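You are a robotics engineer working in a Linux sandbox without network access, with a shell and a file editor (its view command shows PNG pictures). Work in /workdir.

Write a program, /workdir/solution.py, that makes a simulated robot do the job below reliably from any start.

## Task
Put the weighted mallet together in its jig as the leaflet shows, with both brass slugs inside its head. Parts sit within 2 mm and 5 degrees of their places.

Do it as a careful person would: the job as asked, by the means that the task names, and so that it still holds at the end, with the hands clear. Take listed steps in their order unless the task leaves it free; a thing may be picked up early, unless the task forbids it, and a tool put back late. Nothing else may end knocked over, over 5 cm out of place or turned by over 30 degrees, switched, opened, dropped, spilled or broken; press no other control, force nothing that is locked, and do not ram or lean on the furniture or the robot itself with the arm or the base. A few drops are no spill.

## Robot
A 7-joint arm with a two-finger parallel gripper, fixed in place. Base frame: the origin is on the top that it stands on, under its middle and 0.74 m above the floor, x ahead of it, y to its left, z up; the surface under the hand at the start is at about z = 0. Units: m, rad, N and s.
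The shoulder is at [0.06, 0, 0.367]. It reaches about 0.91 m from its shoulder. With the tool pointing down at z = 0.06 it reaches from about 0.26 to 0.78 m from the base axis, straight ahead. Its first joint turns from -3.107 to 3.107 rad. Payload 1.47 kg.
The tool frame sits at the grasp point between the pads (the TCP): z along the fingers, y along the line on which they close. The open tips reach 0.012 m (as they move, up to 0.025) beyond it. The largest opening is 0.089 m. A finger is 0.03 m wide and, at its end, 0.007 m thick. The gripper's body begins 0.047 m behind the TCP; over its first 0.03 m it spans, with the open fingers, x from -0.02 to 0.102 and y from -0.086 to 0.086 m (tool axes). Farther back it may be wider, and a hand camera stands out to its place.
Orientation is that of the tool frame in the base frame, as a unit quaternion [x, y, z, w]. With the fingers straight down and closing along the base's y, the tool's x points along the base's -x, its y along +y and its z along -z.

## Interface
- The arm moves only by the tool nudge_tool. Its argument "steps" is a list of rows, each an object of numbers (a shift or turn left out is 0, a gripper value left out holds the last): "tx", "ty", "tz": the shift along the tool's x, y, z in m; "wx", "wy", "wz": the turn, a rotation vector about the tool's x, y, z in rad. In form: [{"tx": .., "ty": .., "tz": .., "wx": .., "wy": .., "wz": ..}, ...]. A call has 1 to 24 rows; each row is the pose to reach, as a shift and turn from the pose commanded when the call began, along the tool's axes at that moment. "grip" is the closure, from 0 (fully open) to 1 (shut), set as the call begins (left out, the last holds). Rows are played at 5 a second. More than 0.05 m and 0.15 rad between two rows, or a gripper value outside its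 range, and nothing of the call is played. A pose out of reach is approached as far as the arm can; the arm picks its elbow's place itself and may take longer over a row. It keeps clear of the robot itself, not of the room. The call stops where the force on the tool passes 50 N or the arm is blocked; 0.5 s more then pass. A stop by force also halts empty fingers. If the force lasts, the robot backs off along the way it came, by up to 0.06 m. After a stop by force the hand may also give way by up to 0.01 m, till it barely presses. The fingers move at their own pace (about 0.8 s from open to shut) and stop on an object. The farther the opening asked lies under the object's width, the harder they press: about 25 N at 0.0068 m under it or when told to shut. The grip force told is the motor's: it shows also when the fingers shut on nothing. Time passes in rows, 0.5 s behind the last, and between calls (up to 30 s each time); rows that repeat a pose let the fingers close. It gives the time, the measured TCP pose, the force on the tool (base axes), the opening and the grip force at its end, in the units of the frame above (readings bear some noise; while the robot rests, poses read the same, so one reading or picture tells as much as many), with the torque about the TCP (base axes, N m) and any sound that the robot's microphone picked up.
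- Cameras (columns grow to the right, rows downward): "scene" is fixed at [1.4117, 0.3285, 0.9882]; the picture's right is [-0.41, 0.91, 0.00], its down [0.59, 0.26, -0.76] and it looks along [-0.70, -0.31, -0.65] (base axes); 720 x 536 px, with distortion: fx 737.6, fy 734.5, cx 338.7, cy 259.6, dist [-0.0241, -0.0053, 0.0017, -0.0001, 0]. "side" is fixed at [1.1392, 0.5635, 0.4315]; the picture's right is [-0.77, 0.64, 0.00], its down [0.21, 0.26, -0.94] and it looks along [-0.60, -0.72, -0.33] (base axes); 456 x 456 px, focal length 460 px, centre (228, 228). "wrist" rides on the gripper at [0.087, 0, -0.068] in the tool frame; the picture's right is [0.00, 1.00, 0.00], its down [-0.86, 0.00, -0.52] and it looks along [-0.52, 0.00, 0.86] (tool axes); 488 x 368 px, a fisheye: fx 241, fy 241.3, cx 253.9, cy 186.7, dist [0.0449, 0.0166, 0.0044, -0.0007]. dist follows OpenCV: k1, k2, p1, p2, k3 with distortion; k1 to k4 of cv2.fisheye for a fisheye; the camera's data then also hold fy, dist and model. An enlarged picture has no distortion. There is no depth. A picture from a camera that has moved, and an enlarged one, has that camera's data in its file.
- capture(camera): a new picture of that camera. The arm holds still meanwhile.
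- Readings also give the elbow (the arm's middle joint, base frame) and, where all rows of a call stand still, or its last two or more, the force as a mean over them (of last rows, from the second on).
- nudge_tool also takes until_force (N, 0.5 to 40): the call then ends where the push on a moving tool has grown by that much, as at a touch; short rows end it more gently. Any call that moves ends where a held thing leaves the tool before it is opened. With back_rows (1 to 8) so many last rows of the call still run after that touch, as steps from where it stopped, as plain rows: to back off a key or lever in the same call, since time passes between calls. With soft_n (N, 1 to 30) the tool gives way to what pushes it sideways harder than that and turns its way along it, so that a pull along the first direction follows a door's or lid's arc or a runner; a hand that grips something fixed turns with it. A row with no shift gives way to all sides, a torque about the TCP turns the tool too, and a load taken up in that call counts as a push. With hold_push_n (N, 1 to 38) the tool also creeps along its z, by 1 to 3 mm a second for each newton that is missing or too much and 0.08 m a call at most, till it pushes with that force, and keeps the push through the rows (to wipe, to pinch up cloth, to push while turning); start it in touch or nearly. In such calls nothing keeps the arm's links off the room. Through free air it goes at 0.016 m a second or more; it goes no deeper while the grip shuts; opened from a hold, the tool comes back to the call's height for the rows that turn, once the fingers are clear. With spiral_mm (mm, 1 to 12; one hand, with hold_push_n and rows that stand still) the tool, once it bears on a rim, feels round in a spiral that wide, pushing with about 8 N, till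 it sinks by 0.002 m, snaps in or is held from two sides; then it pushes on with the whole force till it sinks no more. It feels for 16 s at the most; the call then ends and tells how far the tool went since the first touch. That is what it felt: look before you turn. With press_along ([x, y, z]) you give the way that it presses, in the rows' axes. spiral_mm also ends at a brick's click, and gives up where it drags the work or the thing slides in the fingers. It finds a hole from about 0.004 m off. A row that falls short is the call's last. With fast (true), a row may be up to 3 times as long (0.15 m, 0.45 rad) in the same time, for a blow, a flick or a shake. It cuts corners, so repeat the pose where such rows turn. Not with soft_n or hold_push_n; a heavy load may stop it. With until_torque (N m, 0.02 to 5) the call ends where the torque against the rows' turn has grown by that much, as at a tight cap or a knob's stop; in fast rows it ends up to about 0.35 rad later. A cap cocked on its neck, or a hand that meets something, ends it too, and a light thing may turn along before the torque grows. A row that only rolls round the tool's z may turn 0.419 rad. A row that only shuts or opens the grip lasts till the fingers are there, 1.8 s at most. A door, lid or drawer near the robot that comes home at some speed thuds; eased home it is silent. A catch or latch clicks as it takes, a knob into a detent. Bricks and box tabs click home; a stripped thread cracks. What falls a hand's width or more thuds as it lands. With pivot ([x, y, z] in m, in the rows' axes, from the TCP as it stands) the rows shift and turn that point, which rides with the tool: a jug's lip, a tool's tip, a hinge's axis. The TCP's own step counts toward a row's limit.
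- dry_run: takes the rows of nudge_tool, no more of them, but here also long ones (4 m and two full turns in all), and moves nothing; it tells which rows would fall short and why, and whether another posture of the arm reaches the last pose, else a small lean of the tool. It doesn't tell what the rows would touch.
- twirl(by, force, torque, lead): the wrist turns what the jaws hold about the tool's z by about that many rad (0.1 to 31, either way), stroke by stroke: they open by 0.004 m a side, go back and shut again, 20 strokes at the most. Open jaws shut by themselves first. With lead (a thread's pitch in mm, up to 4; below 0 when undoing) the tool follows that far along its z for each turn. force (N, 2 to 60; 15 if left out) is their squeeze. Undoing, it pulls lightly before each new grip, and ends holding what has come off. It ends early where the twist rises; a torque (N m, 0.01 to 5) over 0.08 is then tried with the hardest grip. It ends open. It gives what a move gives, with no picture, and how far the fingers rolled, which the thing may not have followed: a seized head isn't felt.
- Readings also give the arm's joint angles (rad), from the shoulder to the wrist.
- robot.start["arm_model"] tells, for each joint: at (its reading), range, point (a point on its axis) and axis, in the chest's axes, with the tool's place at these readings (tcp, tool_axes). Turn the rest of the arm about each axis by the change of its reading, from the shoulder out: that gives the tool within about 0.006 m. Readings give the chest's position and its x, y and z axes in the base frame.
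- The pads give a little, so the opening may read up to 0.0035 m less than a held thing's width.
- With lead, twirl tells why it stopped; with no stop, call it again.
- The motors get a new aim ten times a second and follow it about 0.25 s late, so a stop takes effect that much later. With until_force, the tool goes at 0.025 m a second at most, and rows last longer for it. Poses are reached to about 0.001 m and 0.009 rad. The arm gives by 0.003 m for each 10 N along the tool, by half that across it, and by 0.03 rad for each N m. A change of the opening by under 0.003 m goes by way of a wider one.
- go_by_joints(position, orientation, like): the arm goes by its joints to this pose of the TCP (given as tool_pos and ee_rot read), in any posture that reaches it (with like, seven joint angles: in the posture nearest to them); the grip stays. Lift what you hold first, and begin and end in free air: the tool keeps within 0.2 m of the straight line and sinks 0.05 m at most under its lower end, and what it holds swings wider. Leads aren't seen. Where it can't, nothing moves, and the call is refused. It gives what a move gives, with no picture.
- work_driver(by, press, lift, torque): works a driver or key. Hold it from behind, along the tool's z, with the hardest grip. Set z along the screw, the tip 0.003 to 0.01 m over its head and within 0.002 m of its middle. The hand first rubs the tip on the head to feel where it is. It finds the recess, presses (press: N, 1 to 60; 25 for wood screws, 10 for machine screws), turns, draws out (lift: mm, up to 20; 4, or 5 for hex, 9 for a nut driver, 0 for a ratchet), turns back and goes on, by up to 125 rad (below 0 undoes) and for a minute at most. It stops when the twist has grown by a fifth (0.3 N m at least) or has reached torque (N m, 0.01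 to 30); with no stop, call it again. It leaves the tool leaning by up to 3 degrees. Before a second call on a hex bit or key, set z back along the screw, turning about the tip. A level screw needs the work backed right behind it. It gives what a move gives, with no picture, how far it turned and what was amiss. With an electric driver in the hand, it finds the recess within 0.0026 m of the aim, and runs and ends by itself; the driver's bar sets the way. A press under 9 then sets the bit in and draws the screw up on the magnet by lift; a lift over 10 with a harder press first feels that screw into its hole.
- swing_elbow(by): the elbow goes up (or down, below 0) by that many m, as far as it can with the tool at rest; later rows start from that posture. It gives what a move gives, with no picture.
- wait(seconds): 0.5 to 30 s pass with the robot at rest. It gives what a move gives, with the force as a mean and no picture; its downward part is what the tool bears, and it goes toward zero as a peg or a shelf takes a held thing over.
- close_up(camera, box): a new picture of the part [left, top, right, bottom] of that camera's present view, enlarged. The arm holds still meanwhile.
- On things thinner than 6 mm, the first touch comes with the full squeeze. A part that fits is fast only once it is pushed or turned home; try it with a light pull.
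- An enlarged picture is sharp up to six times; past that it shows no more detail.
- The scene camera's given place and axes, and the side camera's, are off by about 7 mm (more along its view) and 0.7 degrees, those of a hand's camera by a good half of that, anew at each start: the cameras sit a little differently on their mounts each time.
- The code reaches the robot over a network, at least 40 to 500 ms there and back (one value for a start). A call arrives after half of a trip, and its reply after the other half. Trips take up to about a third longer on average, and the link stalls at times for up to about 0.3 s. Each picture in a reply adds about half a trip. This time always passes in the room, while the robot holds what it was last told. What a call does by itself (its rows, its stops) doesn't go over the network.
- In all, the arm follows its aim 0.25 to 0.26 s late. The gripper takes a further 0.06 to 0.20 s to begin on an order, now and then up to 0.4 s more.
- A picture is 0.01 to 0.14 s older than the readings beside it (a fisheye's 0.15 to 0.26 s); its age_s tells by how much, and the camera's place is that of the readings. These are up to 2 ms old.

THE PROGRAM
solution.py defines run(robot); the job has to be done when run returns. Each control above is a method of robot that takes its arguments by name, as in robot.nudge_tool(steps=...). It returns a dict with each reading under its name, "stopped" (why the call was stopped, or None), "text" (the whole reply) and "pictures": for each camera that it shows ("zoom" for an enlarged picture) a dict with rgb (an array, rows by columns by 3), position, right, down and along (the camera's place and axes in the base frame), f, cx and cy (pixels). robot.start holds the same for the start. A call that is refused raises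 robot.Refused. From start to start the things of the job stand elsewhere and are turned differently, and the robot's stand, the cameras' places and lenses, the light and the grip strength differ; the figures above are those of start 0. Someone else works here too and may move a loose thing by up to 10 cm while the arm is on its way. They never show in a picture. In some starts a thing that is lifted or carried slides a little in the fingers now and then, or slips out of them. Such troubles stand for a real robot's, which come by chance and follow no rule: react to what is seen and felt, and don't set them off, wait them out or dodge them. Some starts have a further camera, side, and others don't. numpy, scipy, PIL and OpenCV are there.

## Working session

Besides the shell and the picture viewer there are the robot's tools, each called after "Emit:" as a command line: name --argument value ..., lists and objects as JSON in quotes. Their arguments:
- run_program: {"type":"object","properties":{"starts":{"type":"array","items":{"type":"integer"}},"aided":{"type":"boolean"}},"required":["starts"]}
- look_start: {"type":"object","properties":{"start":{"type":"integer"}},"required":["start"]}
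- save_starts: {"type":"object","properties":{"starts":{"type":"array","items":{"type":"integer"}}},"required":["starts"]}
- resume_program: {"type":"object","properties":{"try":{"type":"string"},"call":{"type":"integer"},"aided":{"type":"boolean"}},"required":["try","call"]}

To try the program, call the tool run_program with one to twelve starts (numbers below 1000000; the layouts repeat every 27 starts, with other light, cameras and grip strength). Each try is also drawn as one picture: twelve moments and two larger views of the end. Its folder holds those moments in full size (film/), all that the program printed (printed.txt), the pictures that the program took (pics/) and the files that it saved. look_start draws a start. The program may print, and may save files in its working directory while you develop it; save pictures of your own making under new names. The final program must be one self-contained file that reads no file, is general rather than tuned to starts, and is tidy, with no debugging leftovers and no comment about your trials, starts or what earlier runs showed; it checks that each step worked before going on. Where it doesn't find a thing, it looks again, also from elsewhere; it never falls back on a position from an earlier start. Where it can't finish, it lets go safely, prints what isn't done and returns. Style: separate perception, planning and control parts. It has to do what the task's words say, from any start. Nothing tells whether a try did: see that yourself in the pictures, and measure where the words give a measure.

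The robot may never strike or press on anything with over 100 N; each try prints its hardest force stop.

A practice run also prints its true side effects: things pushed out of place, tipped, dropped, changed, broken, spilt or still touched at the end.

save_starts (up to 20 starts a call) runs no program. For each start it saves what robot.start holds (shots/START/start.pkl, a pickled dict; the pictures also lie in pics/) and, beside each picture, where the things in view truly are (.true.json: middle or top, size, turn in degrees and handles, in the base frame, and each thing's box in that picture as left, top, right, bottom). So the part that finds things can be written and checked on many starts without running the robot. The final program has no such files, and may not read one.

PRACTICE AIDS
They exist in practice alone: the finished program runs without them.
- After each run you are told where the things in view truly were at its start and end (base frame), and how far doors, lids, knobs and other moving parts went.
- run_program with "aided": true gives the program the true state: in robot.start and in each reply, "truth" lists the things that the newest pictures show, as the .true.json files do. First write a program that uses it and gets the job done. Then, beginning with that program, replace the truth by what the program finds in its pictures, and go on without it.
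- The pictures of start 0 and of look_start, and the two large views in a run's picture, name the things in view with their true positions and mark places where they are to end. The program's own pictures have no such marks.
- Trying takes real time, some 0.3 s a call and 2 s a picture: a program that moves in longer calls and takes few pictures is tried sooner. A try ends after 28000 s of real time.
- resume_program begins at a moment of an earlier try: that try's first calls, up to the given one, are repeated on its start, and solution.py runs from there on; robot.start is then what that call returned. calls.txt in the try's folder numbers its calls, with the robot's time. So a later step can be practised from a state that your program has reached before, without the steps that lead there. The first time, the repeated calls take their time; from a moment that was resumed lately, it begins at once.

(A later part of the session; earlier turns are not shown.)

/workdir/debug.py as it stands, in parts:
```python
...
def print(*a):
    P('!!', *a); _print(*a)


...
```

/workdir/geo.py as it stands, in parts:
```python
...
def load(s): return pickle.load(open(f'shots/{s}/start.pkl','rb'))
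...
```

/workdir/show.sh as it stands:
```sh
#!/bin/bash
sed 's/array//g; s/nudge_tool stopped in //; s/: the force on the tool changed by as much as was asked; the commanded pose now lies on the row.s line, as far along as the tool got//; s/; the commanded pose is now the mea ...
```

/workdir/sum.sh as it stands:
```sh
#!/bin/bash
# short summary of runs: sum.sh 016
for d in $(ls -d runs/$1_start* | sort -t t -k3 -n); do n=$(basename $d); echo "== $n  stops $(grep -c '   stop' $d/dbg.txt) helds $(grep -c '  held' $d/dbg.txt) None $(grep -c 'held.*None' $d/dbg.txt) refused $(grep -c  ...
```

Emit:
run_program --starts '[81,82,83,84,85,87,88,89,91,94,95,120]' --aided true

```text
start 81: the program ran to its end; ended at 602 s after 353 calls; force stops 0; side effects: none; picture: runs/036_start81/film.png
truly, at the start (base frame, m): mallet cheek middle [0.536, -0.022, 0.008], turned 62.0 degrees; mallet cheek middle [0.807, -0.136, 0.008], turned 98.0 degrees; mallet core middle [0.736, 0.088, 0.012], turned -143.0 degrees; brass slug middle [0.176, 0.063, 0.012], turned 96.0 degrees; mallet core middle [0.563, -0.31, 0.012], turned -51.0 degrees; brass slug middle [0.302, -0.272, 0.012], turned 56.0 degrees; maple dowel middle [0.172, -0.246, 0.033], turned -180.0 degrees; maple dowel middle [0.13, -0.246, 0.033], turned -180.0 degrees; maple dowel middle [0.088, -0.246, 0.033], turned -180.0 degrees; maple dowel middle [0.046, -0.247, 0.033], turned -180.0 degrees; mallet handle middle [0.789, -0.349, 0.012], turned 140.0 degrees
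truly, at the end (base frame, m): mallet cheek middle [0.52, -0.175, 0.02], turned 0.0 degrees; mallet cheek middle [0.521, -0.175, 0.06], turned -180.0 degrees; mallet core middle [0.52, -0.214, 0.04], turned -180.0 degrees; brass slug middle [0.52, -0.214, 0.04], turned 65.0 degrees; mallet core middle [0.52, -0.136, 0.04], turned 0.0 degrees; brass slug middle [0.519, -0.136, 0.04], turned -33.0 degrees; maple dowel middle [0.538, -0.136, 0.04], turned 102.0 degrees; maple dowel middle [0.501, -0.136, 0.04], turned 123.0 degrees; maple dowel middle [0.539, -0.214, 0.04], turned 124.0 degrees; maple dowel middle [0.502, -0.214, 0.04], turned 146.0 degrees; mallet handle middle [0.418, -0.176, 0.04], turned -180.0 degrees; mallet leaflet middle [0.424, -0.49, 0.133], turned -178.0 degrees
right slug: the slug has left the fingers
The mallet is put together.

start 82: the program ran to its end; ended at 419 s after 320 calls; force stops 0; side effects: none; picture: runs/036_start82/film.png
truly, at the start (base frame, m): mallet cheek middle [0.476, 0.446, 0.008], turned 75.0 degrees; mallet cheek middle [0.775, 0.293, 0.008], turned -50.0 degrees; mallet core middle [0.627, 0.398, 0.012], turned 37.0 degrees; brass slug middle [0.316, 0.093, 0.012], turned 91.0 degrees; mallet core middle [0.627, 0.311, 0.012], turned 155.0 degrees; brass slug middle [0.135, 0.336, 0.012], turned 18.0 degrees; maple dowel middle [0.316, 0.424, 0.033], turned -159.0 degrees; maple dowel middle [0.277, 0.408, 0.033], turned -159.0 degrees; maple dowel middle [0.238, 0.393, 0.033], turned -159.0 degrees; maple dowel middle [0.199, 0.378, 0.033], turned -159.0 degrees; mallet handle middle [0.754, 0.14, 0.012], turned -171.0 degrees; mallet leaflet middle [0.423, -0.039, 0.133],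 turned 178.0 degrees
truly, at the end (base frame, m): mallet cheek middle [0.52, 0.225, 0.02], turned 0.0 degrees; mallet cheek middle [0.522, 0.225, 0.06], turned 180.0 degrees; mallet core middle [0.521, 0.187, 0.04], turned 0.0 degrees; brass slug middle [0.521, 0.263, 0.04], turned -101.0 degrees; mallet core middle [0.521, 0.263, 0.04], turned 180.0 degrees; brass slug middle [0.521, 0.186, 0.04], turned -35.0 degrees; maple dowel middle [0.54, 0.263, 0.04], turned 168.0 degrees; maple dowel middle [0.503, 0.263, 0.04], turned 169.0 degrees; maple dowel middle [0.539, 0.186, 0.04], turned 169.0 degrees; maple dowel middle [0.502, 0.186, 0.04], turned 149.0 degrees; mallet handle middle [0.419, 0.225, 0.04], turned -180.0 degrees; dowel rack middle [0.257, 0.4, 0.011], turned -158.0 degrees; mallet leaflet middle [0.423, -0.039, 0.133], turned 178.0 degrees
The mallet is put together.

start 83: the program ran to its end; ended at 547 s after 420 calls; force stops 0; side effects: none; picture: runs/036_start83/film.png
truly, at the start (base frame, m): mallet cheek middle [0.733, -0.176, 0.008], turned -33.0 degrees; mallet cheek middle [0.778, -0.356, 0.008], turned 18.0 degrees; mallet core middle [0.737, -0.456, 0.012], turned 151.0 degrees; brass slug middle [0.585, 0.015, 0.012], turned 79.0 degrees; mallet core middle [0.633, -0.333, 0.012], turned 61.0 degrees; brass slug middle [0.233, 0.272, 0.012], turned 13.0 degrees; maple dowel middle [0.448, 0.11, 0.033], turned 141.0 degrees; maple dowel middle [0.415, 0.136, 0.033], turned 141.0 degrees; maple dowel middle [0.383, 0.162, 0.033], turned 141.0 degrees; maple dowel middle [0.35, 0.189, 0.033], turned 141.0 degrees; mallet handle middle [0.591, -0.466, 0.012], turned 124.0 degrees; dowel rack middle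 [0.399, 0.149, 0.011], turned 141.0 degrees; mallet leaflet middle [0.247, -0.355, 0.133], turned 135.0 degrees
truly, at the end (base frame, m): mallet cheek middle [0.527, -0.208, 0.02], turned -45.0 degrees; mallet cheek middle [0.527, -0.207, 0.06], turned -44.0 degrees; mallet core middle [0.499, -0.235, 0.04], turned -45.0 degrees; brass slug middle [0.554, -0.181, 0.04], turned 60.0 degrees; mallet core middle [0.553, -0.181, 0.04], turned 135.0 degrees; brass slug middle [0.499, -0.236, 0.04], turned -54.0 degrees; maple dowel middle [0.567, -0.194, 0.04], turned 102.0 degrees; maple dowel middle [0.541, -0.168, 0.04], turned -33.0 degrees; maple dowel middle [0.513, -0.248, 0.04], turned 102.0 degrees; maple dowel middle [0.486, -0.223, 0.04], turned 101.0 degrees; mallet handle middle [0.455, -0.137, 0.04], turned 135.0 degrees
rear right dowel: the arm fell short of its aim
rear right dowel: the arm fell short of its aim
rear right dowel: the dowel is not home
The mallet is put together.

start 84: the program ran to its end; ended at 573 s after 364 calls; force stops 0; side effects: none; picture: runs/036_start84/film.png
truly, at the start (base frame, m): mallet cheek middle [0.521, -0.232, 0.008], turned 143.0 degrees; mallet cheek middle [0.736, -0.133, 0.008], turned 126.0 degrees; mallet core middle [0.597, -0.346, 0.012], turned -12.0 degrees; brass slug middle [0.164, -0.001, 0.012], turned 23.0 degrees; mallet core middle [0.601, -0.069, 0.012], turned 143.0 degrees; brass slug middle [0.239, 0.099, 0.012], turned 137.0 degrees; maple dowel middle [0.28, 0.187, 0.033], turned 102.0 degrees; maple dowel middle [0.271, 0.228, 0.033], turned 102.0 degrees; maple dowel middle [0.262, 0.269, 0.033], turned 102.0 degrees; maple dowel middle [0.253, 0.31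, 0.033], turned 102.0 degrees; mallet handle middle [0.721, -0.434, 0.012], turned 52.0 degrees; mallet leaflet middle [0.335, -0.345, 0.133], turned 132.0 degrees
truly, at the end (base frame, m): mallet cheek middle [0.457, -0.138, 0.02], turned 135.0 degrees; mallet cheek middle [0.455, -0.137, 0.06], turned 135.0 degrees; mallet core middle [0.429, -0.165, 0.04], turned -45.0 degrees; brass slug middle [0.429, -0.165, 0.04], turned 11.0 degrees; mallet core middle [0.483, -0.11, 0.04], turned 135.0 degrees; brass slug middle [0.484, -0.11, 0.04], turned 69.0 degrees; maple dowel middle [0.497, -0.123, 0.04], turned 123.0 degrees; maple dowel middle [0.47, -0.097, 0.04], turned 39.0 degrees; maple dowel middle [0.442, -0.178, 0.04], turned 11.0 degrees; maple dowel middle [0.416, -0.151, 0.04], turned -101.0 degrees; mallet handle middle [0.384, -0.066, 0.04], turned 135.0 degrees; mallet leaflet middle [0.335, -0.345, 0.133], turned 132.0 degrees
handle: the arm fell short of its aim
The mallet is put together.

start 85: the program ran to its end; ended at 574 s after 377 calls; force stops 0; side effects: none; picture: runs/036_start85/film.png
truly, at the start (base frame, m): mallet cheek middle [0.262, -0.207, 0.008], turned 40.0 degrees; mallet cheek middle [0.573, -0.321, 0.008], turned 26.0 degrees; mallet core middle [0.791, -0.358, 0.012], turned -10.0 degrees; brass slug middle [0.395, 0.143, 0.012], turned -28.0 degrees; mallet core middle [0.678, -0.148, 0.012], turned 57.0 degrees; brass slug middle [0.23, 0.022, 0.012], turned 30.0 degrees; maple dowel middle [0.246, 0.095, 0.033], turned 139.0 degrees; maple dowel middle [0.214, 0.123, 0.033], turned 139.0 degrees; maple dowel middle [0.182, 0.151, 0.033], turned 139.0 degrees; maple dowel middle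 [0.151, 0.178, 0.033], turned 139.0 degrees; mallet handle middle [0.561, -0.499, 0.012], turned 135.0 degrees; mallet leaflet middle [0.163, -0.354, 0.133], turned 129.0 degrees
truly, at the end (base frame, m): mallet cheek middle [0.456, -0.209, 0.06], turned 135.0 degrees; mallet cheek middle [0.456, -0.209, 0.02], turned -45.0 degrees; mallet core middle [0.429, -0.237, 0.04], turned 135.0 degrees; brass slug middle [0.429, -0.237, 0.04], turned -86.0 degrees; mallet core middle [0.484, -0.182, 0.04], turned 135.0 degrees; brass slug middle [0.484, -0.182, 0.04], turned 7.0 degrees; maple dowel middle [0.496, -0.195, 0.04], turned 101.0 degrees; maple dowel middle [0.47, -0.169, 0.04], turned 124.0 degrees; maple dowel middle [0.442, -0.25, 0.04], turned 124.0 degrees; maple dowel middle [0.416, -0.223, 0.04], turned 146.0 degrees; mallet handle middle [0.384, -0.138, 0.04], turned 135.0 degrees; mallet leaflet middle [0.163, -0.354, 0.133], turned 129.0 degrees
left core: the arm fell short of its aim
upper cheek: the cheek has left the fingers
The mallet is put together.

start 87: the program ran to its end; ended at 426 s after 331 calls; force stops 0; side effects: none; picture: runs/036_start87/film.png
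truly, at the start (base frame, m): mallet cheek middle [0.267, 0.208, 0.008], turned -97.0 degrees; mallet cheek middle [0.531, 0.5, 0.008], turned 69.0 degrees; mallet core middle [0.705, 0.361, 0.012], turned -123.0 degrees; brass slug middle [0.187, -0.051, 0.012], turned -133.0 degrees; mallet core middle [0.537, 0.327, 0.012], turned -34.0 degrees; brass slug middle [0.489, -0.051, 0.012], turned 46.0 degrees; maple dowel middle [0.254, -0.094, 0.033], turned -99.0 degrees; maple dowel middle [0.247, -0.136, 0.033], turned -99.0 degrees; maple dowel middle [0.241, -0.177, 0.033], turned -99.0 degrees; maple dowel middle [0.234, -0.219, 0.033], turned -99.0 degrees; mallet handle middle [0.733, 0.237, 0.012], turned -153.0 degrees; mallet leaflet middle [0.68, -0.096, 0.133], turned -131.0 degrees; dowel rack middle [0.244, -0.156, 0.011], turned -99.0 degrees
truly, at the end (base frame, m): mallet cheek middle [0.491, 0.173, 0.02], turned -135.0 degrees; mallet cheek middle [0.491, 0.173, 0.06], turned 45.0 degrees; mallet core middle [0.518, 0.146, 0.04], turned 45.0 degrees; brass slug middle [0.519, 0.146, 0.04], turned -79.0 degrees; mallet core middle [0.464, 0.2, 0.04], turned 45.0 degrees; brass slug middle [0.463, 0.201, 0.04], turned 79.0 degrees; maple dowel middle [0.477, 0.214, 0.04], turned -56.0 degrees; maple dowel middle [0.45, 0.187, 0.04], turned -101.0 degrees; maple dowel middle [0.531, 0.159, 0.04], turned -146.0 degrees; maple dowel middle [0.505, 0.133, 0.04], turned -146.0 degrees; mallet handle middle [0.42, 0.101, 0.04], turned -135.0 degrees; mallet leaflet middle [0.68, -0.096, 0.133], turned -131.0 degrees
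The mallet is put together.

start 88: the program ran to its end; ended at 613 s after 351 calls; force stops 0; side effects: none; picture: runs/036_start88/film.png
truly, at the start (base frame, m): mallet cheek middle [0.636, -0.33, 0.008], turned 35.0 degrees; mallet cheek middle [0.557, -0.444, 0.008], turned -178.0 degrees; mallet core middle [0.635, -0.532, 0.012], turned 124.0 degrees; brass slug middle [0.149, -0.118, 0.012], turned -174.0 degrees; mallet core middle [0.375, -0.596, 0.012], turned -120.0 degrees; brass slug middle [0.237, -0.37, 0.012], turned -48.0 degrees; maple dowel middle [0.287, 0.07, 0.033], turned 117.0 degrees; maple dowel middle [0.267, 0.107, 0.033], turned 117.0 degrees; maple dowel middle [0.248, 0.144, 0.033], turned 117.0 degrees; maple dowel middle [0.229, 0.181, 0.033], turned 117.0 degrees; mallet handle middle [0.465, -0.531, 0.012], turned 132.0 degrees; mallet leaflet middle [0.086, -0.414, 0.133], turned 138.0 degrees
truly, at the end (base frame, m): mallet cheek middle [0.385, -0.279, 0.06], turned -45.0 degrees; mallet cheek middle [0.385, -0.279, 0.02], turned 135.0 degrees; mallet core middle [0.358, -0.307, 0.04], turned -45.0 degrees; mallet core middle [0.413, -0.252, 0.04], turned -45.0 degrees; brass slug middle [0.413, -0.252, 0.04], turned -34.0 degrees; maple dowel middle [0.426, -0.265, 0.04], turned -169.0 degrees; maple dowel middle [0.4, -0.239, 0.04], turned 124.0 degrees; maple dowel middle [0.371, -0.32, 0.04], turned 101.0 degrees; maple dowel middle [0.345, -0.294, 0.04], turned 93.0 degrees; mallet handle middle [0.314, -0.208, 0.04], turned 135.0 degrees; mallet leaflet middle [0.086, -0.414, 0.133], turned 138.0 degrees
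left slug: the fingers did not close on the slug
The mallet is put together.

start 89: the program ran to its end; ended at 511 s after 352 calls; force stops 0; side effects: none; picture: runs/036_start89/film.png
truly, at the start (base frame, m): mallet cheek middle [0.412, 0.394, 0.008], turned 32.0 degrees; mallet cheek middle [0.577, 0.386, 0.008], turned -126.0 degrees; mallet core middle [0.652, 0.477, 0.012], turned -6.0 degrees; brass slug middle [0.26, 0.143, 0.012], turned -34.0 degrees; mallet core middle [0.779, 0.366, 0.012], turned -165.0 degrees; brass slug middle [0.147, 0.082, 0.012], turned -167.0 degrees; maple dowel middle [0.297, -0.127, 0.033], turned -144.0 degrees; maple dowel middle [0.263, -0.151, 0.033], turned -144.0 degrees; maple dowel middle [0.229, -0.176, 0.033], turned -144.0 degrees; maple dowel middle [0.195, -0.2, 0.033], turned -144.0 degrees; mallet handle middle [0.685, 0.134, 0.012], turned 38.0 degrees
truly, at the end (base frame, m): mallet cheek middle [0.492, 0.173, 0.06], turned 45.0 degrees; mallet cheek middle [0.492, 0.173, 0.02], turned -135.0 degrees; mallet core middle [0.464, 0.2, 0.04], turned -134.0 degrees; brass slug middle [0.464, 0.2, 0.04], turned -15.0 degrees; mallet core middle [0.519, 0.146, 0.04], turned 45.0 degrees; brass slug middle [0.519, 0.146, 0.04], turned -111.0 degrees; maple dowel middle [0.478, 0.214, 0.04], turned 147.0 degrees; maple dowel middle [0.452, 0.187, 0.04], turned -146.0 degrees; maple dowel middle [0.532, 0.159, 0.04], turned 169.0 degrees; maple dowel middle [0.506, 0.133, 0.04], turned 169.0 degrees; mallet handle middle [0.42, 0.101, 0.04], turned -135.0 degrees; mallet leaflet middle [0.694, -0.11, 0.133], turned -133.0 degrees
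handle: the fingers did not close on the handle
The mallet is put together.

start 91: the program ran to its end; ended at 529 s after 335 calls; force stops 0; side effects: none; picture: runs/036_start91/film.png
truly, at the start (base frame, m): mallet cheek middle [0.699, -0.228, 0.008], turned -130.0 degrees; mallet cheek middle [0.549, -0.062, 0.008], turned -170.0 degrees; mallet core middle [0.785, -0.382, 0.012], turned 44.0 degrees; brass slug middle [0.293, -0.241, 0.012], turned 145.0 degrees; mallet core middle [0.66, -0.34, 0.012], turned 0.0 degrees; brass slug middle [0.213, -0.146, 0.012], turned 148.0 degrees; maple dowel middle [0.314, 0.084, 0.033], turned 98.0 degrees; maple dowel middle [0.308, 0.126, 0.033], turned 98.0 degrees; maple dowel middle [0.303, 0.168, 0.033], turned 98.0 degrees; maple dowel middle [0.297, 0.209, 0.033], turned 98.0 degrees; mallet handle middle [0.528, -0.579, 0.012], turned -54.0 degrees; dowel rack middle [0.305, 0.147, 0.011], turned 98.0 degrees
truly, at the end (base frame, m): mallet cheek middle [0.456, -0.208, 0.06], turned -45.0 degrees; mallet cheek middle [0.456, -0.208, 0.02], turned 135.0 degrees; mallet core middle [0.429, -0.236, 0.04], turned -45.0 degrees; mallet core middle [0.483, -0.181, 0.04], turned -45.0 degrees; maple dowel middle [0.496, -0.194, 0.04], turned 169.0 degrees; maple dowel middle [0.47, -0.168, 0.04], turned 125.0 degrees; maple dowel middle [0.442, -0.249, 0.04], turned 34.0 degrees; maple dowel middle [0.416, -0.222, 0.04], turned 34.0 degrees; mallet handle middle [0.384, -0.137, 0.04], turned 135.0 degrees; dowel rack middle [0.303, 0.152, 0.011], turned 96.0 degrees
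The mallet is put together.

start 94: the program ran to its end; ended at 500 s after 376 calls; force stops 0; side effects: none; picture: runs/036_start94/film.png
truly, at the start (base frame, m): mallet cheek middle [0.442, 0.164, 0.008], turned -121.0 degrees; mallet cheek middle [0.5, 0.379, 0.008], turned 6.0 degrees; mallet core middle [0.293, 0.355, 0.012], turned -69.0 degrees; brass slug middle [0.349, -0.177, 0.012], turned -18.0 degrees; mallet core middle [0.709, 0.202, 0.012], turned 85.0 degrees; maple dowel middle [0.098, -0.233, 0.033], turned -153.0 degrees; maple dowel middle [0.061, -0.252, 0.033], turned -153.0 degrees; maple dowel middle [0.023, -0.271, 0.033], turned -153.0 degrees; maple dowel middle [-0.014, -0.29, 0.033], turned -153.0 degrees; mallet handle middle [0.628, 0.031, 0.012], turned 174.0 degrees; mallet leaflet middle [0.457, -0.28, 0.133], turned -141.0 degrees
truly, at the end (base frame, m): mallet cheek middle [0.35, 0.032, 0.02], turned -135.0 degrees; mallet cheek middle [0.35, 0.032, 0.06], turned 45.0 degrees; mallet core middle [0.323, 0.059, 0.04], turned -135.0 degrees; brass slug middle [0.323, 0.059, 0.04], turned 10.0 degrees; mallet core middle [0.378, 0.004, 0.04], turned -135.0 degrees; maple dowel middle [0.336, 0.072, 0.04], turned -56.0 degrees; maple dowel middle [0.31, 0.046, 0.04], turned -91.0 degrees; maple dowel middle [0.391, 0.017, 0.04], turned -78.0 degrees; maple dowel middle [0.364, -0.009, 0.04], turned -34.0 degrees; mallet handle middle [0.279, -0.04, 0.04], turned -135.0 degrees; mallet leaflet middle [0.457, -0.28, 0.133], turned -141.0 degrees
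The mallet is put together.

start 95: the program ran to its end; ended at 688 s after 456 calls; force stops 0; side effects: none; picture: runs/036_start95/film.png
truly, at the start (base frame, m): mallet cheek middle [0.341, 0.23, 0.008], turned -138.0 degrees; mallet cheek middle [0.442, 0.289, 0.008], turned -136.0 degrees; mallet core middle [0.523, 0.183, 0.012], turned -150.0 degrees; brass slug middle [0.25, -0.269, 0.012], turned -178.0 degrees; mallet core middle [0.598, 0.303, 0.012], turned 41.0 degrees; maple dowel middle [0.138, -0.257, 0.033], turned -143.0 degrees; maple dowel middle [0.104, -0.282, 0.033], turned -143.0 degrees; maple dowel middle [0.071, -0.308, 0.033], turned -143.0 degrees; maple dowel middle [0.038, -0.333, 0.033], turned -143.0 degrees; mallet handle middle [0.578, 0.041, 0.012], turned -144.0 degrees; mallet leaflet middle [0.56, -0.235, 0.133], turned -136.0 degrees
truly, at the end (base frame, m): mallet cheek middle [0.35, 0.031, 0.02], turned -135.0 degrees; mallet cheek middle [0.35, 0.032, 0.06], turned -135.0 degrees; mallet core middle [0.323, 0.058, 0.04], turned -135.0 degrees; brass slug middle [0.323, 0.058, 0.04], turned -127.0 degrees; mallet core middle [0.378, 0.004, 0.04], turned 45.0 degrees; maple dowel middle [0.336, 0.072, 0.04], turned -56.0 degrees; maple dowel middle [0.31, 0.045, 0.04], turned -55.0 degrees; maple dowel middle [0.391, 0.017, 0.04], turned -101.0 degrees; maple dowel middle [0.364, -0.009, 0.04], turned -101.0 degrees; mallet handle middle [0.279, -0.04, 0.04], turned -135.0 degrees; mallet leaflet middle [0.56, -0.235, 0.133], turned -136.0 degrees
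lower cheek: the cheek has left the fingers
lower cheek: the arm was stopped (the held thing left the tool; the commanded pose is now the measured one)
left slug: the slug has left the fingers
handle: the handle has left the fingers
The mallet is put together.

start 120: the program ran to its end; ended at 511 s after 357 calls; force stops 0; side effects: none; picture: runs/036_start120/film.png
truly, at the start (base frame, m): mallet cheek middle [0.148, 0.315, 0.008], turned -49.0 degrees; mallet cheek middle [0.032, 0.49, 0.008], turned -18.0 degrees; mallet core middle [0.156, 0.5, 0.012], turned 163.0 degrees; brass slug middle [-0.028, -0.174, 0.012], turned -162.0 degrees; mallet core middle [0.245, 0.521, 0.012], turned 63.0 degrees; brass slug middle [0.164, -0.161, 0.012], turned -62.0 degrees; maple dowel middle [0.289, -0.199, 0.033], turned -101.0 degrees; maple dowel middle [0.281, -0.24, 0.033], turned -101.0 degrees; maple dowel middle [0.273, -0.282, 0.033], turned -101.0 degrees; maple dowel middle [0.265, -0.323, 0.033], turned -101.0 degrees; mallet handle middle [0.343, 0.554, 0.012], turned 91.0 degrees; mallet leaflet middle [0.541, 0.074, 0.133], turned -82.0 degrees
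truly, at the end (base frame, m): mallet cheek middle [0.225, 0.17, 0.02], turned -90.0 degrees; mallet cheek middle [0.225, 0.171, 0.06], turned -90.0 degrees; mallet core middle [0.187, 0.17, 0.04], turned 90.0 degrees; brass slug middle [0.264, 0.17, 0.04], turned 35.0 degrees; mallet core middle [0.264, 0.17, 0.04], turned 90.0 degrees; brass slug middle [0.187, 0.17, 0.04], turned 76.0 degrees; maple dowel middle [0.187, 0.189, 0.04], turned 11.0 degrees; maple dowel middle [0.186, 0.152, 0.04], turned -11.0 degrees; maple dowel middle [0.263, 0.188, 0.04], turned -34.0 degrees; maple dowel middle [0.264, 0.152, 0.04], turned -56.0 degrees; mallet handle middle [0.225, 0.068, 0.04], turned -90.0 degrees; mallet leaflet middle [0.541, 0.074, 0.133], turned -82.0 degrees
The mallet is put together.
```

```bash
cd /workdir && cat > t_slugs.py <<'P'
import pickle, glob, sys, numpy as np
for d in sorted(sum((glob.glob(f'runs/{r}_start*') for r in sys.argv[1:]),[])):
    L=pickle.load(open(d+'/log.pkl','rb'))
    e=[e for e in L if e['tag']=='seated' and e['shape']=='handle'][-1]
    o=e['guess'][:3,3]-e['guess'][:3,0]*0.1015
    last=[x for x in L if x['n']>=e['n']]
    print(d[5:], [[np.round(e['guess'][:3,:3].T@(np.array(t['centre'])-o)*1e3).tolist() for t in x['truth'] if 'slug' in t['name']] for x in (last[0], last[-1])])
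P
python3 t_slugs.py 036; python3 t_slugs.py 035 | grep -E "69|67"; python3 t_herr.py 036; ./sum.sh 036 150 14
```

```text
036_start120 [[[-0.0, 38.0, -0.0], [1.0, -40.0, 0.0]], [[-0.0, 38.0, -0.0], [-0.0, -39.0, 0.0]]]
036_start81 [[[1.0, 39.0, -0.0], [0.0, -39.0, 0.0]], [[-0.0, 39.0, -0.0], [0.0, -39.0, 0.0]]]
036_start82 [[[0.0, -39.0, 0.0], [0.0, 38.0, -0.0]], [[-1.0, -38.0, 0.0], [-1.0, 39.0, -0.0]]]
036_start83 [[[-1.0, -39.0, 0.0], [-1.0, 39.0, -0.0]], [[0.0, -38.0, 0.0], [0.0, 39.0, -0.0]]]
036_start84 [[[-2.0, 38.0, 0.0], [-2.0, -40.0, 0.0]], [[-0.0, 38.0, 0.0], [-0.0, -40.0, -0.0]]]
036_start85 [[[-1.0, 39.0, -0.0], [-1.0, -39.0, 0.0]], [[-1.0, 39.0, -0.0], [-1.0, -39.0, 0.0]]]
036_start87 [[[-1.0, 39.0, 0.0], [0.0, -39.0, -0.0]], [[-1.0, 39.0, 0.0], [0.0, -39.0, -0.0]]]
036_start88 [[[-1.0, 39.0, -0.0], [-1.0, -40.0, 0.0]], [[-1.0, 39.0, -0.0], [-1.0, -39.0, 0.0]]]
036_start89 [[[1.0, -39.0, 0.0], [-0.0, 39.0, -0.0]], [[1.0, -39.0, 0.0], [-0.0, 38.0, -0.0]]]
036_start91 [[[0.0, -39.0, 0.0], [-1.0, 38.0, -0.0]], [[-1.0, -40.0, 0.0], [-1.0, 38.0, -0.0]]]
036_start94 [[[0.0, -39.0, -0.0], [-0.0, 40.0, 0.0]], [[0.0, -39.0, -0.0]]]
036_start95 [[[1.0, -39.0, 0.0], [0.0, 40.0, -0.0]], [[0.0, -38.0, 0.0]]]
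035_start67 [[[1.0, -39.0, 0.0], [0.0, 40.0, -0.0]], [[0.0, -38.0, 0.0]]]
035_start69 [[[-2.0, -40.0, 0.0], [-2.0, 39.0, -0.0]], []]
036_start120 true [ 0.5 -0.1] 0.5 fit [ 0.3  0. ] true-fit [ 0.2 -0.1] seat err [ 0.1  0.6] jig yaw err -0.06
036_start81  true [ 0.3  0.9] 1.0 fit [ 0.2  0.2] true-fit [ 0.1  0.7] seat err [ 0.3 -0. ] jig yaw err 0.02
036_start82  true [ 0.3  0.1] 0.3 fit [-0.2 -0.5] true-fit [ 0.5  0.6] seat err [ 0.8 -0.3] jig yaw err -0.01
036_start83  true [-0.2  0.6] 0.6 fit [ 0.7 -0.2] true-fit [-1.   0.7] seat err [-0.  0.] jig yaw err 0.00
036_start84  true [ 0.3  0.5] 0.6 fit [ 0.5 -0. ] true-fit [-0.2  0.6] seat err [ 0.4  0.7] jig yaw err 0.01
036_start85  true [-0.1  0.7] 0.7 fit [-0.5  0.1] true-fit [ 0.4  0.6] seat err [ 1.1 -0.1] jig yaw err 0.08
036_start87  true [-0.1  0.8] 0.9 fit [ 0.1  0.1] true-fit [-0.3  0.8] seat err [ 0.2 -0.3] jig yaw err -0.04
036_start88  true [-0.5  0. ] 0.5 fit [-0.2  0.1] true-fit [-0.4 -0.1] seat err [ 0.5  0.3] jig yaw err 0.06
036_start89  true [ 0.3  0.1] 0.3 fit [ 0.6  0.4] true-fit [-0.3 -0.2] seat err [ 0.1  0.4] jig yaw err -0.04
036_start91  true [-0.2  0.6] 0.6 fit [ 0.1 -0.2] true-fit [-0.4  0.7] seat err [ 0.8  0.1] jig yaw err -0.02
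036_start94  true [-0.4  0.2] 0.5 fit [-0.4  0.4] true-fit [-0.  -0.2] seat err [-0.4 -0.1] jig yaw err -0.15
036_start95  true [-0.8  0. ] 0.8 fit [-0.4 -0. ] true-fit [-0.4  0. ] seat err [ 0.1 -0.1] jig yaw err -0.10
mean [-0.1  0.4  0.1  0.  -0.1  0.3  0.3  0.1]
sd   [ 0.4  0.3  0.4  0.2  0.4  0.4  0.4  0.3]
== 036_start81  stops 3 helds 15 None 0 refused 0 [353 601s] end real 562 cpu 50
221 376s !! right slug: the slug has left the fingers
238 400s fallen slug True sup 0.84 n 172 jig 232.2 97.1 11.5 tilt 0 e -0.7 -0.2 -0.5 true tilt 0 cpu 2.3
318 548s seated handle True sup 1.00 n 235 -0.2 -0.2 0.1 -0. -0.2 2.1
320 548s seated handle True sup 1.00 n 235 -0.2 -0.2 0. -0. -0.2 2. 
== 036_start82  stops 3 helds 15 None 0 refused 0 [320 419s] end real 476 cpu 40
280 374s seated handle True sup 1.00 n 258 0.3 0.5 -0.2 -0.1 1.2 6.3
282 374s seated handle True sup 1.00 n 259 0.2 0.5 -0.2 -0.1 1.3 6.2
== 036_start83  stops 5 helds 15 None 0 refused 0 [420 547s] end real 603 cpu 53
121 159s !! rear right dowel: the arm fell short of its aim
122 161s !! rear right dowel: the arm fell short of its aim
166 203s fallen dowel True sup 0.94 n 214 jig 77.9 -167.4 5. tilt 90 e 0.3 0.2 0. true tilt 90 cpu 2.3
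166 203s !! rear right dowel: the dowel is not home
365 483s seated handle True sup 0.99 n 265 -0.8 0.9 -0.2 0.8 0.9 0.3
374 494s seated handle True sup 0.99 n 264 -0.4 0.6 -0.3 0.5 0.6 -1.6
376 494s seated handle True sup 0.99 n 264 -0.4 0.6 -0.3 0.4 0.5 -1.6
== 036_start84  stops 5 helds 19 None 0 refused 0 [364 573s] end real 618 cpu 59
257 396s detour handle True cpu 2
302 492s !! handle: the arm fell short of its aim
326 524s seated handle True sup 1.00 n 244 -0.4 0.5 -0.2 0.3 0.5 3.7
328 524s seated handle True sup 1.00 n 245 -0.3 0.4 -0.2 0.3 0.4 3.3
== 036_start85  stops 4 helds 16 None 0 refused 0 [377 574s] end real 596 cpu 88
219 356s !! left core: the arm fell short of its aim
305 480s seated handle True sup 0.99 n 255 1.4 -1. -0.2 0.3 0.4 -3.1
313 491s seated handle True sup 0.96 n 256 0.3 -0.4 -0.1 -0.1 -0. -2.8
315 491s seated handle True sup 0.96 n 256 0.3 -0.4 -0.1 0.1 0.1 -2.8
326 508s !! upper cheek: the cheek has left the fingers
344 530s fallen cheek True sup 0.87 n 604 jig 137.3 137.5 8. tilt 0 e -0.7 -0.8 0. true tilt 0 cpu 1.8
== 036_start87  stops 0 helds 15 None 0 refused 0 [331 426s] end real 507 cpu 50
295 388s seated handle True sup 1.00 n 258 -0.1 -0. -0.2 -0.7 0.7 -0.2
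297 388s seated handle True sup 1.00 n 257 -0.1 -0.1 -0.2 -0.6 0.6 -0.7
== 036_start88  stops 3 helds 15 None 0 refused 0 [351 612s] end real 592 cpu 51
246 437s !! left slug: the fingers did not close on the slug
310 549s seated handle True sup 1.00 n 264 0.1 -0.3 -0.2 0.6 0.7 -2.5
312 549s seated handle True sup 1.00 n 265 0. -0.2 -0.2 0.6 0.8 -2.5
== 036_start89  stops 1 helds 16 None 0 refused 0 [352 511s] end real 528 cpu 53
268 407s !! handle: the fingers did not close on the handle
306 455s seated handle True sup 1.00 n 253 0.6 1. -0.2 -0.6 0.5 0.6
314 466s seated handle True sup 0.99 n 264 -0.2 -0.6 -0.2 -0.5 0.4 -4.9
316 466s seated handle True sup 1.00 n 262 -0.2 -0.7 -0.2 -0.5 0.4 -4.9
== 036_start91  stops 2 helds 15 None 0 refused 0 [335 529s] end real 547 cpu 49
297 478s seated handle True sup 0.99 n 232 0.1 0.1 -0.1 0.7 1.1 -0.2
299 478s seated handle True sup 0.99 n 234 0. 0.2 -0.1 0.7 1. -0.2
== 036_start94  stops 7 helds 15 None 0 refused 0 [376 500s] end real 536 cpu 52
328 445s seated handle True sup 1.00 n 233 1.3 0. -0.3 -0.8 0.7 1.8
340 458s seated handle True sup 1.00 n 234 0.7 0.1 -0.3 -0.6 0.5 -1. 
342 458s seated handle True sup 0.99 n 234 0.5 0. -0.3 -0.6 0.4 -0.8
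== 036_start95  stops 8 helds 16 None 0 refused 0 [456 687s] end real 675 cpu 86
57 94s !! lower cheek: the cheek has left the fingers
58 96s !! lower cheek: the arm was stopped the held thing left the tool
75 119s fallen cheek True sup 0.91 n 565 jig -124.7 -80.8 8. tilt 0 e 0.5 -0.6 -0. true tilt 0 cpu 2.1
293 440s !! left slug: the slug has left the fingers
311 460s fallen slug True sup 0.93 n 163 jig 463. -116. 9. tilt 90 e 0.3 -0.5 -0. true tilt 90 cpu 1.7
311 460s detour slug True cpu 19
370 572s !! handle: the handle has left the fingers
387 592s fallen handle True sup 0.89 n 294 jig -167.7 146.5 12. tilt 0 e 0.4 -0.3 -0. true tilt 0 cpu 3.8
416 635s seated handle True sup 1.00 n 234 0.2 0.3 -0.2 -0.7 0.6 -0.4
418 635s seated handle True sup 1.00 n 234 0.3 0.3 -0.2 -0.7 0.6 -0.4
== 036_start120  stops 5 helds 15 None 0 refused 0 [357 511s] end real 589 cpu 55
316 464s seated handle True sup 1.00 n 212 0. -0.4 0. 0.4 -0. -3.9
318 464s seated handle True sup 1.00 n 212 0. -0.3 0. 0.4 -0. -4.2
```

```bash
cd /workdir; ls; ls src; wc -l src/*; ./show.sh 036_start83 200 | sed -n 1,200p | grep -n -i -B8 -A12 "fell short" | head -80
```

```text
all_src.py
body.py
build.sh
colors.py
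debug.py
dev.py
ed.py
exp_head.py
exphead.py
geo.py
lay.py
lint.py
measure.py
mkresume.py
mont.py
pics
relog.py
rodcases.pkl
runs
shots
show.sh
slugcases.pkl
solution.py
src
start0
sum.sh
t_bias.py
t_blk.py
t_dbg.py
t_fal.py
t_fal2.py
t_far.py
t_find.py
t_gap.py
t_h.py
t_h66.py
t_h69.py
t_hb.py
t_held.py
t_herr.py
t_hfit.py
t_hh.py
t_href.py
t_hs.py
t_hv.py
t_m.py
t_misc.py
t_plan.py
t_rod.py
t_rod2.py
t_rod3.py
t_sl2.py
t_slide.py
t_slug.py
t_slug2.py
t_slug3.py
t_slugs.py
t_tip.py
t_v.py
v
a_geometry.py
b_models.py
c_vision.py
d_finding.py
e_eyes.py
f_kinematics.py
g_planning.py
h_control.py
i_job.py
   168 src/a_geometry.py
   248 src/b_models.py
   277 src/c_vision.py
   402 src/d_finding.py
   244 src/e_eyes.py
   167 src/f_kinematics.py
   325 src/g_planning.py
   373 src/h_control.py
   268 src/i_job.py
  2472 total
19-83 101s take dowel True tilt 0 w 9.8 cost 0.3 
20-89 112s release at -18.8 -39.1 40.4 F -0.9 -0.1 2.8
21-92 115s seated dowel True sup 0.99 n 79 0.6 0.3 0.7 -0.3 2.9 -0. 
22-97 120s measure True sup 1.00 n 75 e -0.8 0.2 0. 
23-103 131s take dowel True tilt 0 w 10.0 cost 0.4 
24-109 141s stop row 11 F -0.4 0.2 0.4
25-113 146s stop row 11 F -0.4 -0.2 0.9
26-117 152s stop row 12 F 0.2 0.1 1.0
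27:121 159s !! rear right dowel: the arm fell short of its aim
28:122 161s !! rear right dowel: the arm fell short of its aim
29-129 170s release at 18. -40.2 39.8 F -1.1 0.7 3.5
30-132 174s seated dowel False sup 0.00 n 78 0. 0. 0. 0. 0. 0.
31-137 178s seated dowel False sup 0.00 n 81 0. 0. 0. 0. 0. 0.
32-138 178s seated dowel False sup 0.00 n 87 0. 0. 0. 0. 0. 0.
33-139 178s seated dowel False sup 0.29 n 84 0. -0. -2.6 305.7 295.4 0.2
34-143 183s seated dowel False sup 0.00 n 84 0. 0. 0. 0. 0. 0.
35-144 183s seated dowel False sup 0.00 n 81 0. 0. 0. 0. 0. 0.
36-145 183s seated dowel False sup 0.00 n 85 0. 0. 0. 0. 0. 0.
37-149 188s seated dowel False sup 0.00 n 65 0. 0. 0. 0. 0. 0.
38-150 188s seated dowel False sup 0.00 n 66 0. 0. 0. 0. 0. 0.
39-151 188s seated dowel False sup 0.00 n 65 0. 0. 0. 0. 0. 0.
40-154 191s suspects wrist dowel 0.589 -0.035
```

```bash
cd /workdir; cat src/h_control.py
```

```text
# =============================================================================
# Control
# =============================================================================

ROWS_PER_CALL = 24
ENTRY_GAP = 0.006       # a part is lined up this far above the point where it goes in
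OVERTRAVEL = 0.0012     # a push aims this far beyond a part's seat
ENGAGED = 0.006         # a part that is in this deep is never pulled out again: it would take others along
TRIM_WITHIN = 0.0008    # the handle is set right till it is seen this near to its seat
PUSH_OFFSETS = 0.0012 * np.array([(0, 0), (0, 0), (0, 1), (0, -1), (1, 0), (-1, 0)])


class OutOfReach(Trouble):
    """The arm can't go there."""


class Arm:
    """Moves the arm and the fingers. Every move is taken from the measured pose."""

    def __init__(self, robot):
        self.robot = robot
        self._read(robot.start)

    def _read(self, reply):
        self.pose = pose_of(reply['tool_pos'], Rotation.from_quat(reply['ee_rot']).as_matrix())
        self.joints = np.array(reply['joint angles'])
        self.opening = reply['gripper_width']
        self.force = np.array(reply.get('mean force', reply['ft_force']))
        self.stopped = reply['stopped']

    def _call(self, control, **arguments):
        try:
            self._read(getattr(self.robot, control)(**arguments))
        except self.robot.Refused as refusal:
            raise OutOfReach(f'the robot refused a move ({refusal})') from None

    def _rows(self, poses):
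        twists = [twist_to(np.eye(4), inverse(self.pose) @ pose) for pose in poses]
        return [dict(zip(('tx', 'ty', 'tz', 'wx', 'wy', 'wz'), map(float, twist))) for twist in twists]

    def _steps(self, corners, step):
        poses = []
        for a, b in zip([self.pose] + corners, corners):
            distance, angle = gap(a, b)
            count = int(max(distance / step, angle / 0.1)) + 1
            poses += [nudged(a, twist_to(a, b) * (k + 1) / count) for k in range(count)]
        return poses

    def can_follow(self, corners):
        return 'would fall short' not in self.robot.dry_run(steps=self._rows(corners))

    def glide(self, corners, step=0.02, **options):
        """Goes along straight lines through the poses; tells whether it got to the last without a stop."""
        poses = self._steps(list(corners), step)
        poses.append(poses[-1])
        for first in range(0, len(poses), ROWS_PER_CALL):
            some = poses[first:first + ROWS_PER_CALL]
            self._call('nudge_tool', steps=self._rows(some), **options)
            if self.stopped:
                return False
            if not is_near(self.pose, some[-1], 0.007, 0.07):
                raise OutOfReach('the arm fell short of its aim')
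        return True

    def go_by_joints(self, pose, joints):
        self._call('go_by_joints', position=pose[:3, 3].tolist(), like=joints.tolist(),
                   orientation=Rotation.from_matrix(pose[:3, :3]).as_quat().tolist())

    def spiral_down(self, force):
        """Feels round for a gap under what is held, and pushes it in with that force."""
        self._call('nudge_tool', steps=[{'tz': 0.0}] * 3, hold_push_n=force, spiral_mm=5,
                   press_along=(-self.pose[2, :3]).tolist())

    def set_opening(self, opening):
        """Opens the fingers that wide; with 0 they grip as hard as they can."""
        self._call('nudge_tool', steps=[{'tz': 0.0}], grip=float(np.clip(1 - opening / FULL_OPENING, 0, 1)))

    def rest(self):
        self._call('wait', seconds=0.5)

    def holds(self, width):
        return max(width - 0.0055, 0.004) < self.opening < width + 0.004


@dataclass
class Load:
    """A part in the hand."""
    shape: Shape
    pose: np.ndarray        # in the tool's frame
    width: float

    def hold(self):
        return Hold(inverse(self.pose), self.width, RELEASE_PLAY)


class Hand:
    """Gets about, takes parts and puts them down, and notices when one leaves the fingers."""

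    def __init__(self, arm, eyes, planner, world):
        self.arm, self.eyes, self.planner, self.world = arm, eyes, planner, world
        self.load = None
        self.way_out = []       # poses that lead back up from where the hand is at work

    # ---- getting about

    def balls(self):
        """What the hand takes up, with its load."""
        hand = hand_balls(self.arm.opening)
        return np.vstack([hand, part_balls(self.load.shape, self.load.pose)]) if self.load else hand

    def travel(self, pose, joints):
        route = self.planner.route(self.arm.joints, joints, self.balls())
        if route is None:
            raise OutOfReach('there is no free way')
        for posture in self.planner.stages(self.arm.joints, route)[:-1]:
            self._go(posture)
        self._go(joints, pose)
        self.arm.rest()
        self.check_load()

    def _go(self, joints, pose=None, halvings=3):
        """Goes one stage; if the robot refuses it, in two halves."""
        try:
            self.arm.go_by_joints(self.planner.kinematics.forward(joints)[0][0] if pose is None else pose, joints)
        except OutOfReach:
            if not halvings:
                raise
            self._go((self.arm.joints + joints) / 2, None, halvings - 1)
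            self._go(joints, pose, halvings - 1)
        self._check_move()

    def move(self, poses, step=0.012):
        self.arm.glide(poses, step)
        self._check_move()

    def feel(self, pose, step, force):
        """Goes towards the pose till it meets that force; tells whether it got there."""
        arrived = self.arm.glide([pose], step, until_force=force)
        self.check_load()
        return arrived

    def back_out(self):
        """Goes back up to where the hand can travel."""
        ahead = [pose for pose in self.way_out if pose[2, 3] > self.arm.pose[2, 3] + 0.002]
        if ahead:
            self.move(ahead)
        self.way_out = []

    def _check_move(self):
        self.check_load()
        if self.arm.stopped:
            raise Trouble(f'the arm was stopped ({self.arm.stopped})')

    def check_load(self):
        if self.load and not self.arm.holds(self.load.width):
            shape = self.load.shape
            self.world.fallen, self.load = Thing(shape, self.arm.pose @ self.load.pose), None
            raise Trouble(f'the {shape.name} has left the fingers')

    # ---- taking a part

    def take(self, thing, pick):
        """Picks a part up; False if that has to be planned anew. A way that has failed is not tried again."""
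        try:
            return self._take(thing, pick)
        finally:
            if not self.load:
                self.planner.barred.append(pick.path[2])

    def _take(self, thing, pick):
        self.arm.set_opening(pick.hold.opening)
        self._come_to(pick)
        wide = self.eyes.wide()
        self.eyes.scan(wide)
        if thing not in self.world.loose or not self.eyes.measure(thing, wide):
            self.world.forget(thing)
            return False
        pick = self.planner.access(thing.shape, self.planner.berth_of(thing), pick.hold,
                                   Room.of(self.world, but=[thing]), self.arm.joints)
        if pick and not is_near(pick.path[0], self.arm.pose, 0.035, 0.3):
            self._come_to(pick)
        if not pick or not self._can_follow(pick):
            return False
        self.move([pick.path[0]], 0.02)
        try:
            self._grasp(thing.shape, pick)
        except Trouble:
            self.world.forget(thing)
            raise
        self.world.loose.remove(thing)
        self._leave(pick)
        return True

    def _come_to(self, access):
        try:
            self.travel(access.path[0], access.joints)
        except OutOfReach:
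            self.planner.barred.append(access.path[2])
            raise

    def _can_follow(self, access):
        works = self.arm.can_follow(access.path)
        if not works:
            self.planner.barred.append(access.path[2])
        return works

    def _grasp(self, shape, pick):
        """Goes down from hovering and shuts the fingers on the part."""
        arm, hold, (hover, entry, grasp) = self.arm, pick.hold, pick.path
        self.way_out = [entry, hover]
        if not (self.feel(entry, 0.006, 4) and self.feel(grasp, 0.005, 4)) and gap(arm.pose, grasp)[0] > 0.0015:
            raise Trouble(f'the fingers met something on their way to the {shape.name}')
        in_hand = inverse(arm.pose) @ pick.part
        arm.set_opening(0)
        if not arm.holds(hold.width):
            arm.set_opening(hold.opening)
            raise Trouble(f'the fingers did not close on the {shape.name}')
        self.load, self.world.fallen = Load(shape, squared(in_hand, hold), hold.width), None

    def _leave(self, access):
        """Leaves a berth by the way that was planned, taken from where the hand is."""
        self.way_out = list(access.path_to(self.arm.pose)[1::-1])
        self.back_out()

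    # ---- putting a part down

    def access_to(self, berth):
        """The way to bring the load to the berth as it is held, or None."""
        return self.planner.access(self.load.shape, berth, self.load.hold(), Room.of(self.world), self.arm.joints)

    def see_load(self):
        """Measures how the load sits in the fingers. A rod can only slide along itself, which does no harm."""
        pose = None if self.load.shape.is_round else self.eyes.held(self.load.shape, self.load.pose)
        if pose is not None:
            self.load.pose = pose

    def bring(self, berth):
        """Carries the load to hover over the berth; gives the access, or None if it can't get there as it is held."""
        for _ in range(4):
            place, planned = self.access_to(berth), self.load.pose
            if not place:
                return None
            self._come_to(place)
            self.see_load()
            if is_near(planned, self.load.pose, 0.003, 0.06) and self._can_follow(place):
                self.way_out = list(place.path[1::-1])
                return place
        return None

    def tool_for(self, pose):
        """The tool's pose that puts the load at this one."""
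        return self.load.shape.nearest_turn(pose, self.arm.pose @ self.load.pose) @ inverse(self.load.pose)

    def let_go(self, place, slide=0.0):
        """Opens the fingers, draws them back along themselves by the slide, and leaves."""
        self.arm.set_opening(self.load.hold().opening)
        self.load = None
        if slide:
            self.move([self.arm.pose @ pose_of(-Z * slide)], 0.004)
        self._leave(place)

    def put_down(self, spot, drop=0.0):
        """Lays the load on the bench, letting go that far over it; tells whether it could get there."""
        berth = Berth(shifted(spot.pose, Z * drop))
        shape, place = self.load.shape, self.bring(berth)
        if place:
            self.move([self.tool_for(shifted(berth.pose, Z * berth.rise))])
            self.feel(self.tool_for(shifted(berth.pose, -Z * 0.002)), 0.002, 3)
            (self.world.gone if spot.is_tipped else self.world.loose).append(Thing(shape, spot.pose, 0.004))
            self.let_go(place, 0.028 * spot.is_tipped)
        return place is not None

    def lay_aside(self):
        """Lays the load on a free spot of the bench; failing that, sets it down gently where the hand is."""
        thing = Thing(self.load.shape, self.arm.pose @ self.load.pose)
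        for rest in thing.shape.rests:
            spots = list(itertools.islice(self.planner.free_spots(thing, rest, self.eyes.is_bench), 40))
            if any(self.put_down(spot, drop) for drop in (0, 0.005) for spot in spots):
                return
        self.way_out = [self.arm.pose]
        self.feel(shifted(self.arm.pose, -Z * (thing.shape.lowest(self.arm.pose @ self.load.pose) + 0.002)), 0.003, 3)
        self.arm.set_opening(self.load.hold().opening)
        self.world.fallen, self.load = thing, None
        self.back_out()

    def insert(self, step, berth):
        """Puts the load into its berth in the jig; tells whether it went in as it is held."""
        place = self.bring(berth)
        if not place:
            return False
        push_in, set_free = (self._lever_in, self._trim) if step.shape is HANDLE else (self._push_in, self._set_free)
        if not push_in(step, berth):
            self.back_out()
            return False
        set_free(step, berth, place)
        return True

    def _line_up(self, berth):
        self.move([self.tool_for(shifted(berth.pose, Z * berth.rise))])
        self.see_load()

    def _rise_to(self, level):
        self.move([shifted(self.arm.pose, Z * (level - self.arm.pose[2, 3]))])

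    def _push_in(self, step, berth):
        """Lowers a part onto its dowels or into its hole; where it catches, it is tried again a little aside."""
        for offset in PUSH_OFFSETS:
            self._line_up(berth)
            home = self.tool_for(berth.pose @ flat_pose(*offset, 0))
            self.move([shifted(home, Z * berth.rise)])
            self.feel(shifted(home, -Z * OVERTRAVEL * (not step.drop)), 0.002, step.force)
            self.see_load()
            if self._height_over(berth) < max(step.depth - ENGAGED, 0.004):
                return True
            self._rise_to(home[2, 3] + berth.rise)
        return False

    def _lever_in(self, step, berth):
        """Lowers the handle's neck between the cores.

        A neck that catches turns the handle in the fingers till its tail is on the jig's rest. From then
        on the push bears on the neck, which can feel for the gap, and the hand's height tells how far in it is.
        """
        self._line_up(berth)
        home = self.tool_for(berth.pose)
        in_level = home[2, 3] + 0.0025
        for _ in range(3):
            self.move([shifted(home, Z * berth.rise)])
            self.feel(shifted(home, -Z * OVERTRAVEL), 0.002, step.force)
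            if self.arm.pose[2, 3] > in_level:
                self.arm.spiral_down(step.force)
                self.check_load()
            if self.arm.pose[2, 3] <= in_level:
                self.see_load()
                return True
            self._rise_to(home[2, 3] + berth.rise)
        self.see_load()
        return False

    def _set_free(self, step, berth, place):
        """Slides the load to the middle of its play and lets go; gives the tool's pose at that moment."""
        for _ in range(0 if step.shape.is_round else 5):
            if np.hypot(*twist_to(self.arm.pose, self.tool_for(berth.pose))[:2]) > 0.0005:
                self.feel(self.tool_for(berth.pose), 0.002, 6)
        tool, self.world.fallen = self.arm.pose, Thing(step.shape, shifted(berth.pose, -Z * step.drop))
        self.let_go(place)
        return tool

    def _trim(self, step, berth, place):
        """Sets the handle free. As it has much play, it is then measured and, if need be, slid on by what it lacks."""
        hold = self.load.hold()
        tool = self._set_free(step, berth, place)
        for _ in range(3):
            pose = self.eyes.seated(step.shape, berth.pose)
            if pose is None or gap(pose, berth.pose)[0] < TRIM_WITHIN:
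                return
            hold.pose = inverse(pose) @ tool
            self._grasp(step.shape, replace(place, hold=hold, part=pose, path=place.path_to(tool)))
            tool = self._set_free(step, berth, place)

    def _height_over(self, berth):
        """How far the load's highest corner is above the place that it has at the berth."""
        shape = self.load.shape
        pose = shape.nearest_turn(self.arm.pose @ self.load.pose, berth.pose)
        return np.max(moved(pose, shape.corners)[:, 2] - moved(berth.pose, shape.corners)[:, 2])


def squared(in_hand, hold):
    """A part's pose in the tool's frame, once the pads have centred it and turned it flat to them."""
    if not hold.is_square:
        return in_hand
    planned = inverse(hold.pose)
    return nudged(planned, twist_to(planned, in_hand) * (1, 0, 1, 0, 1, 0))
```

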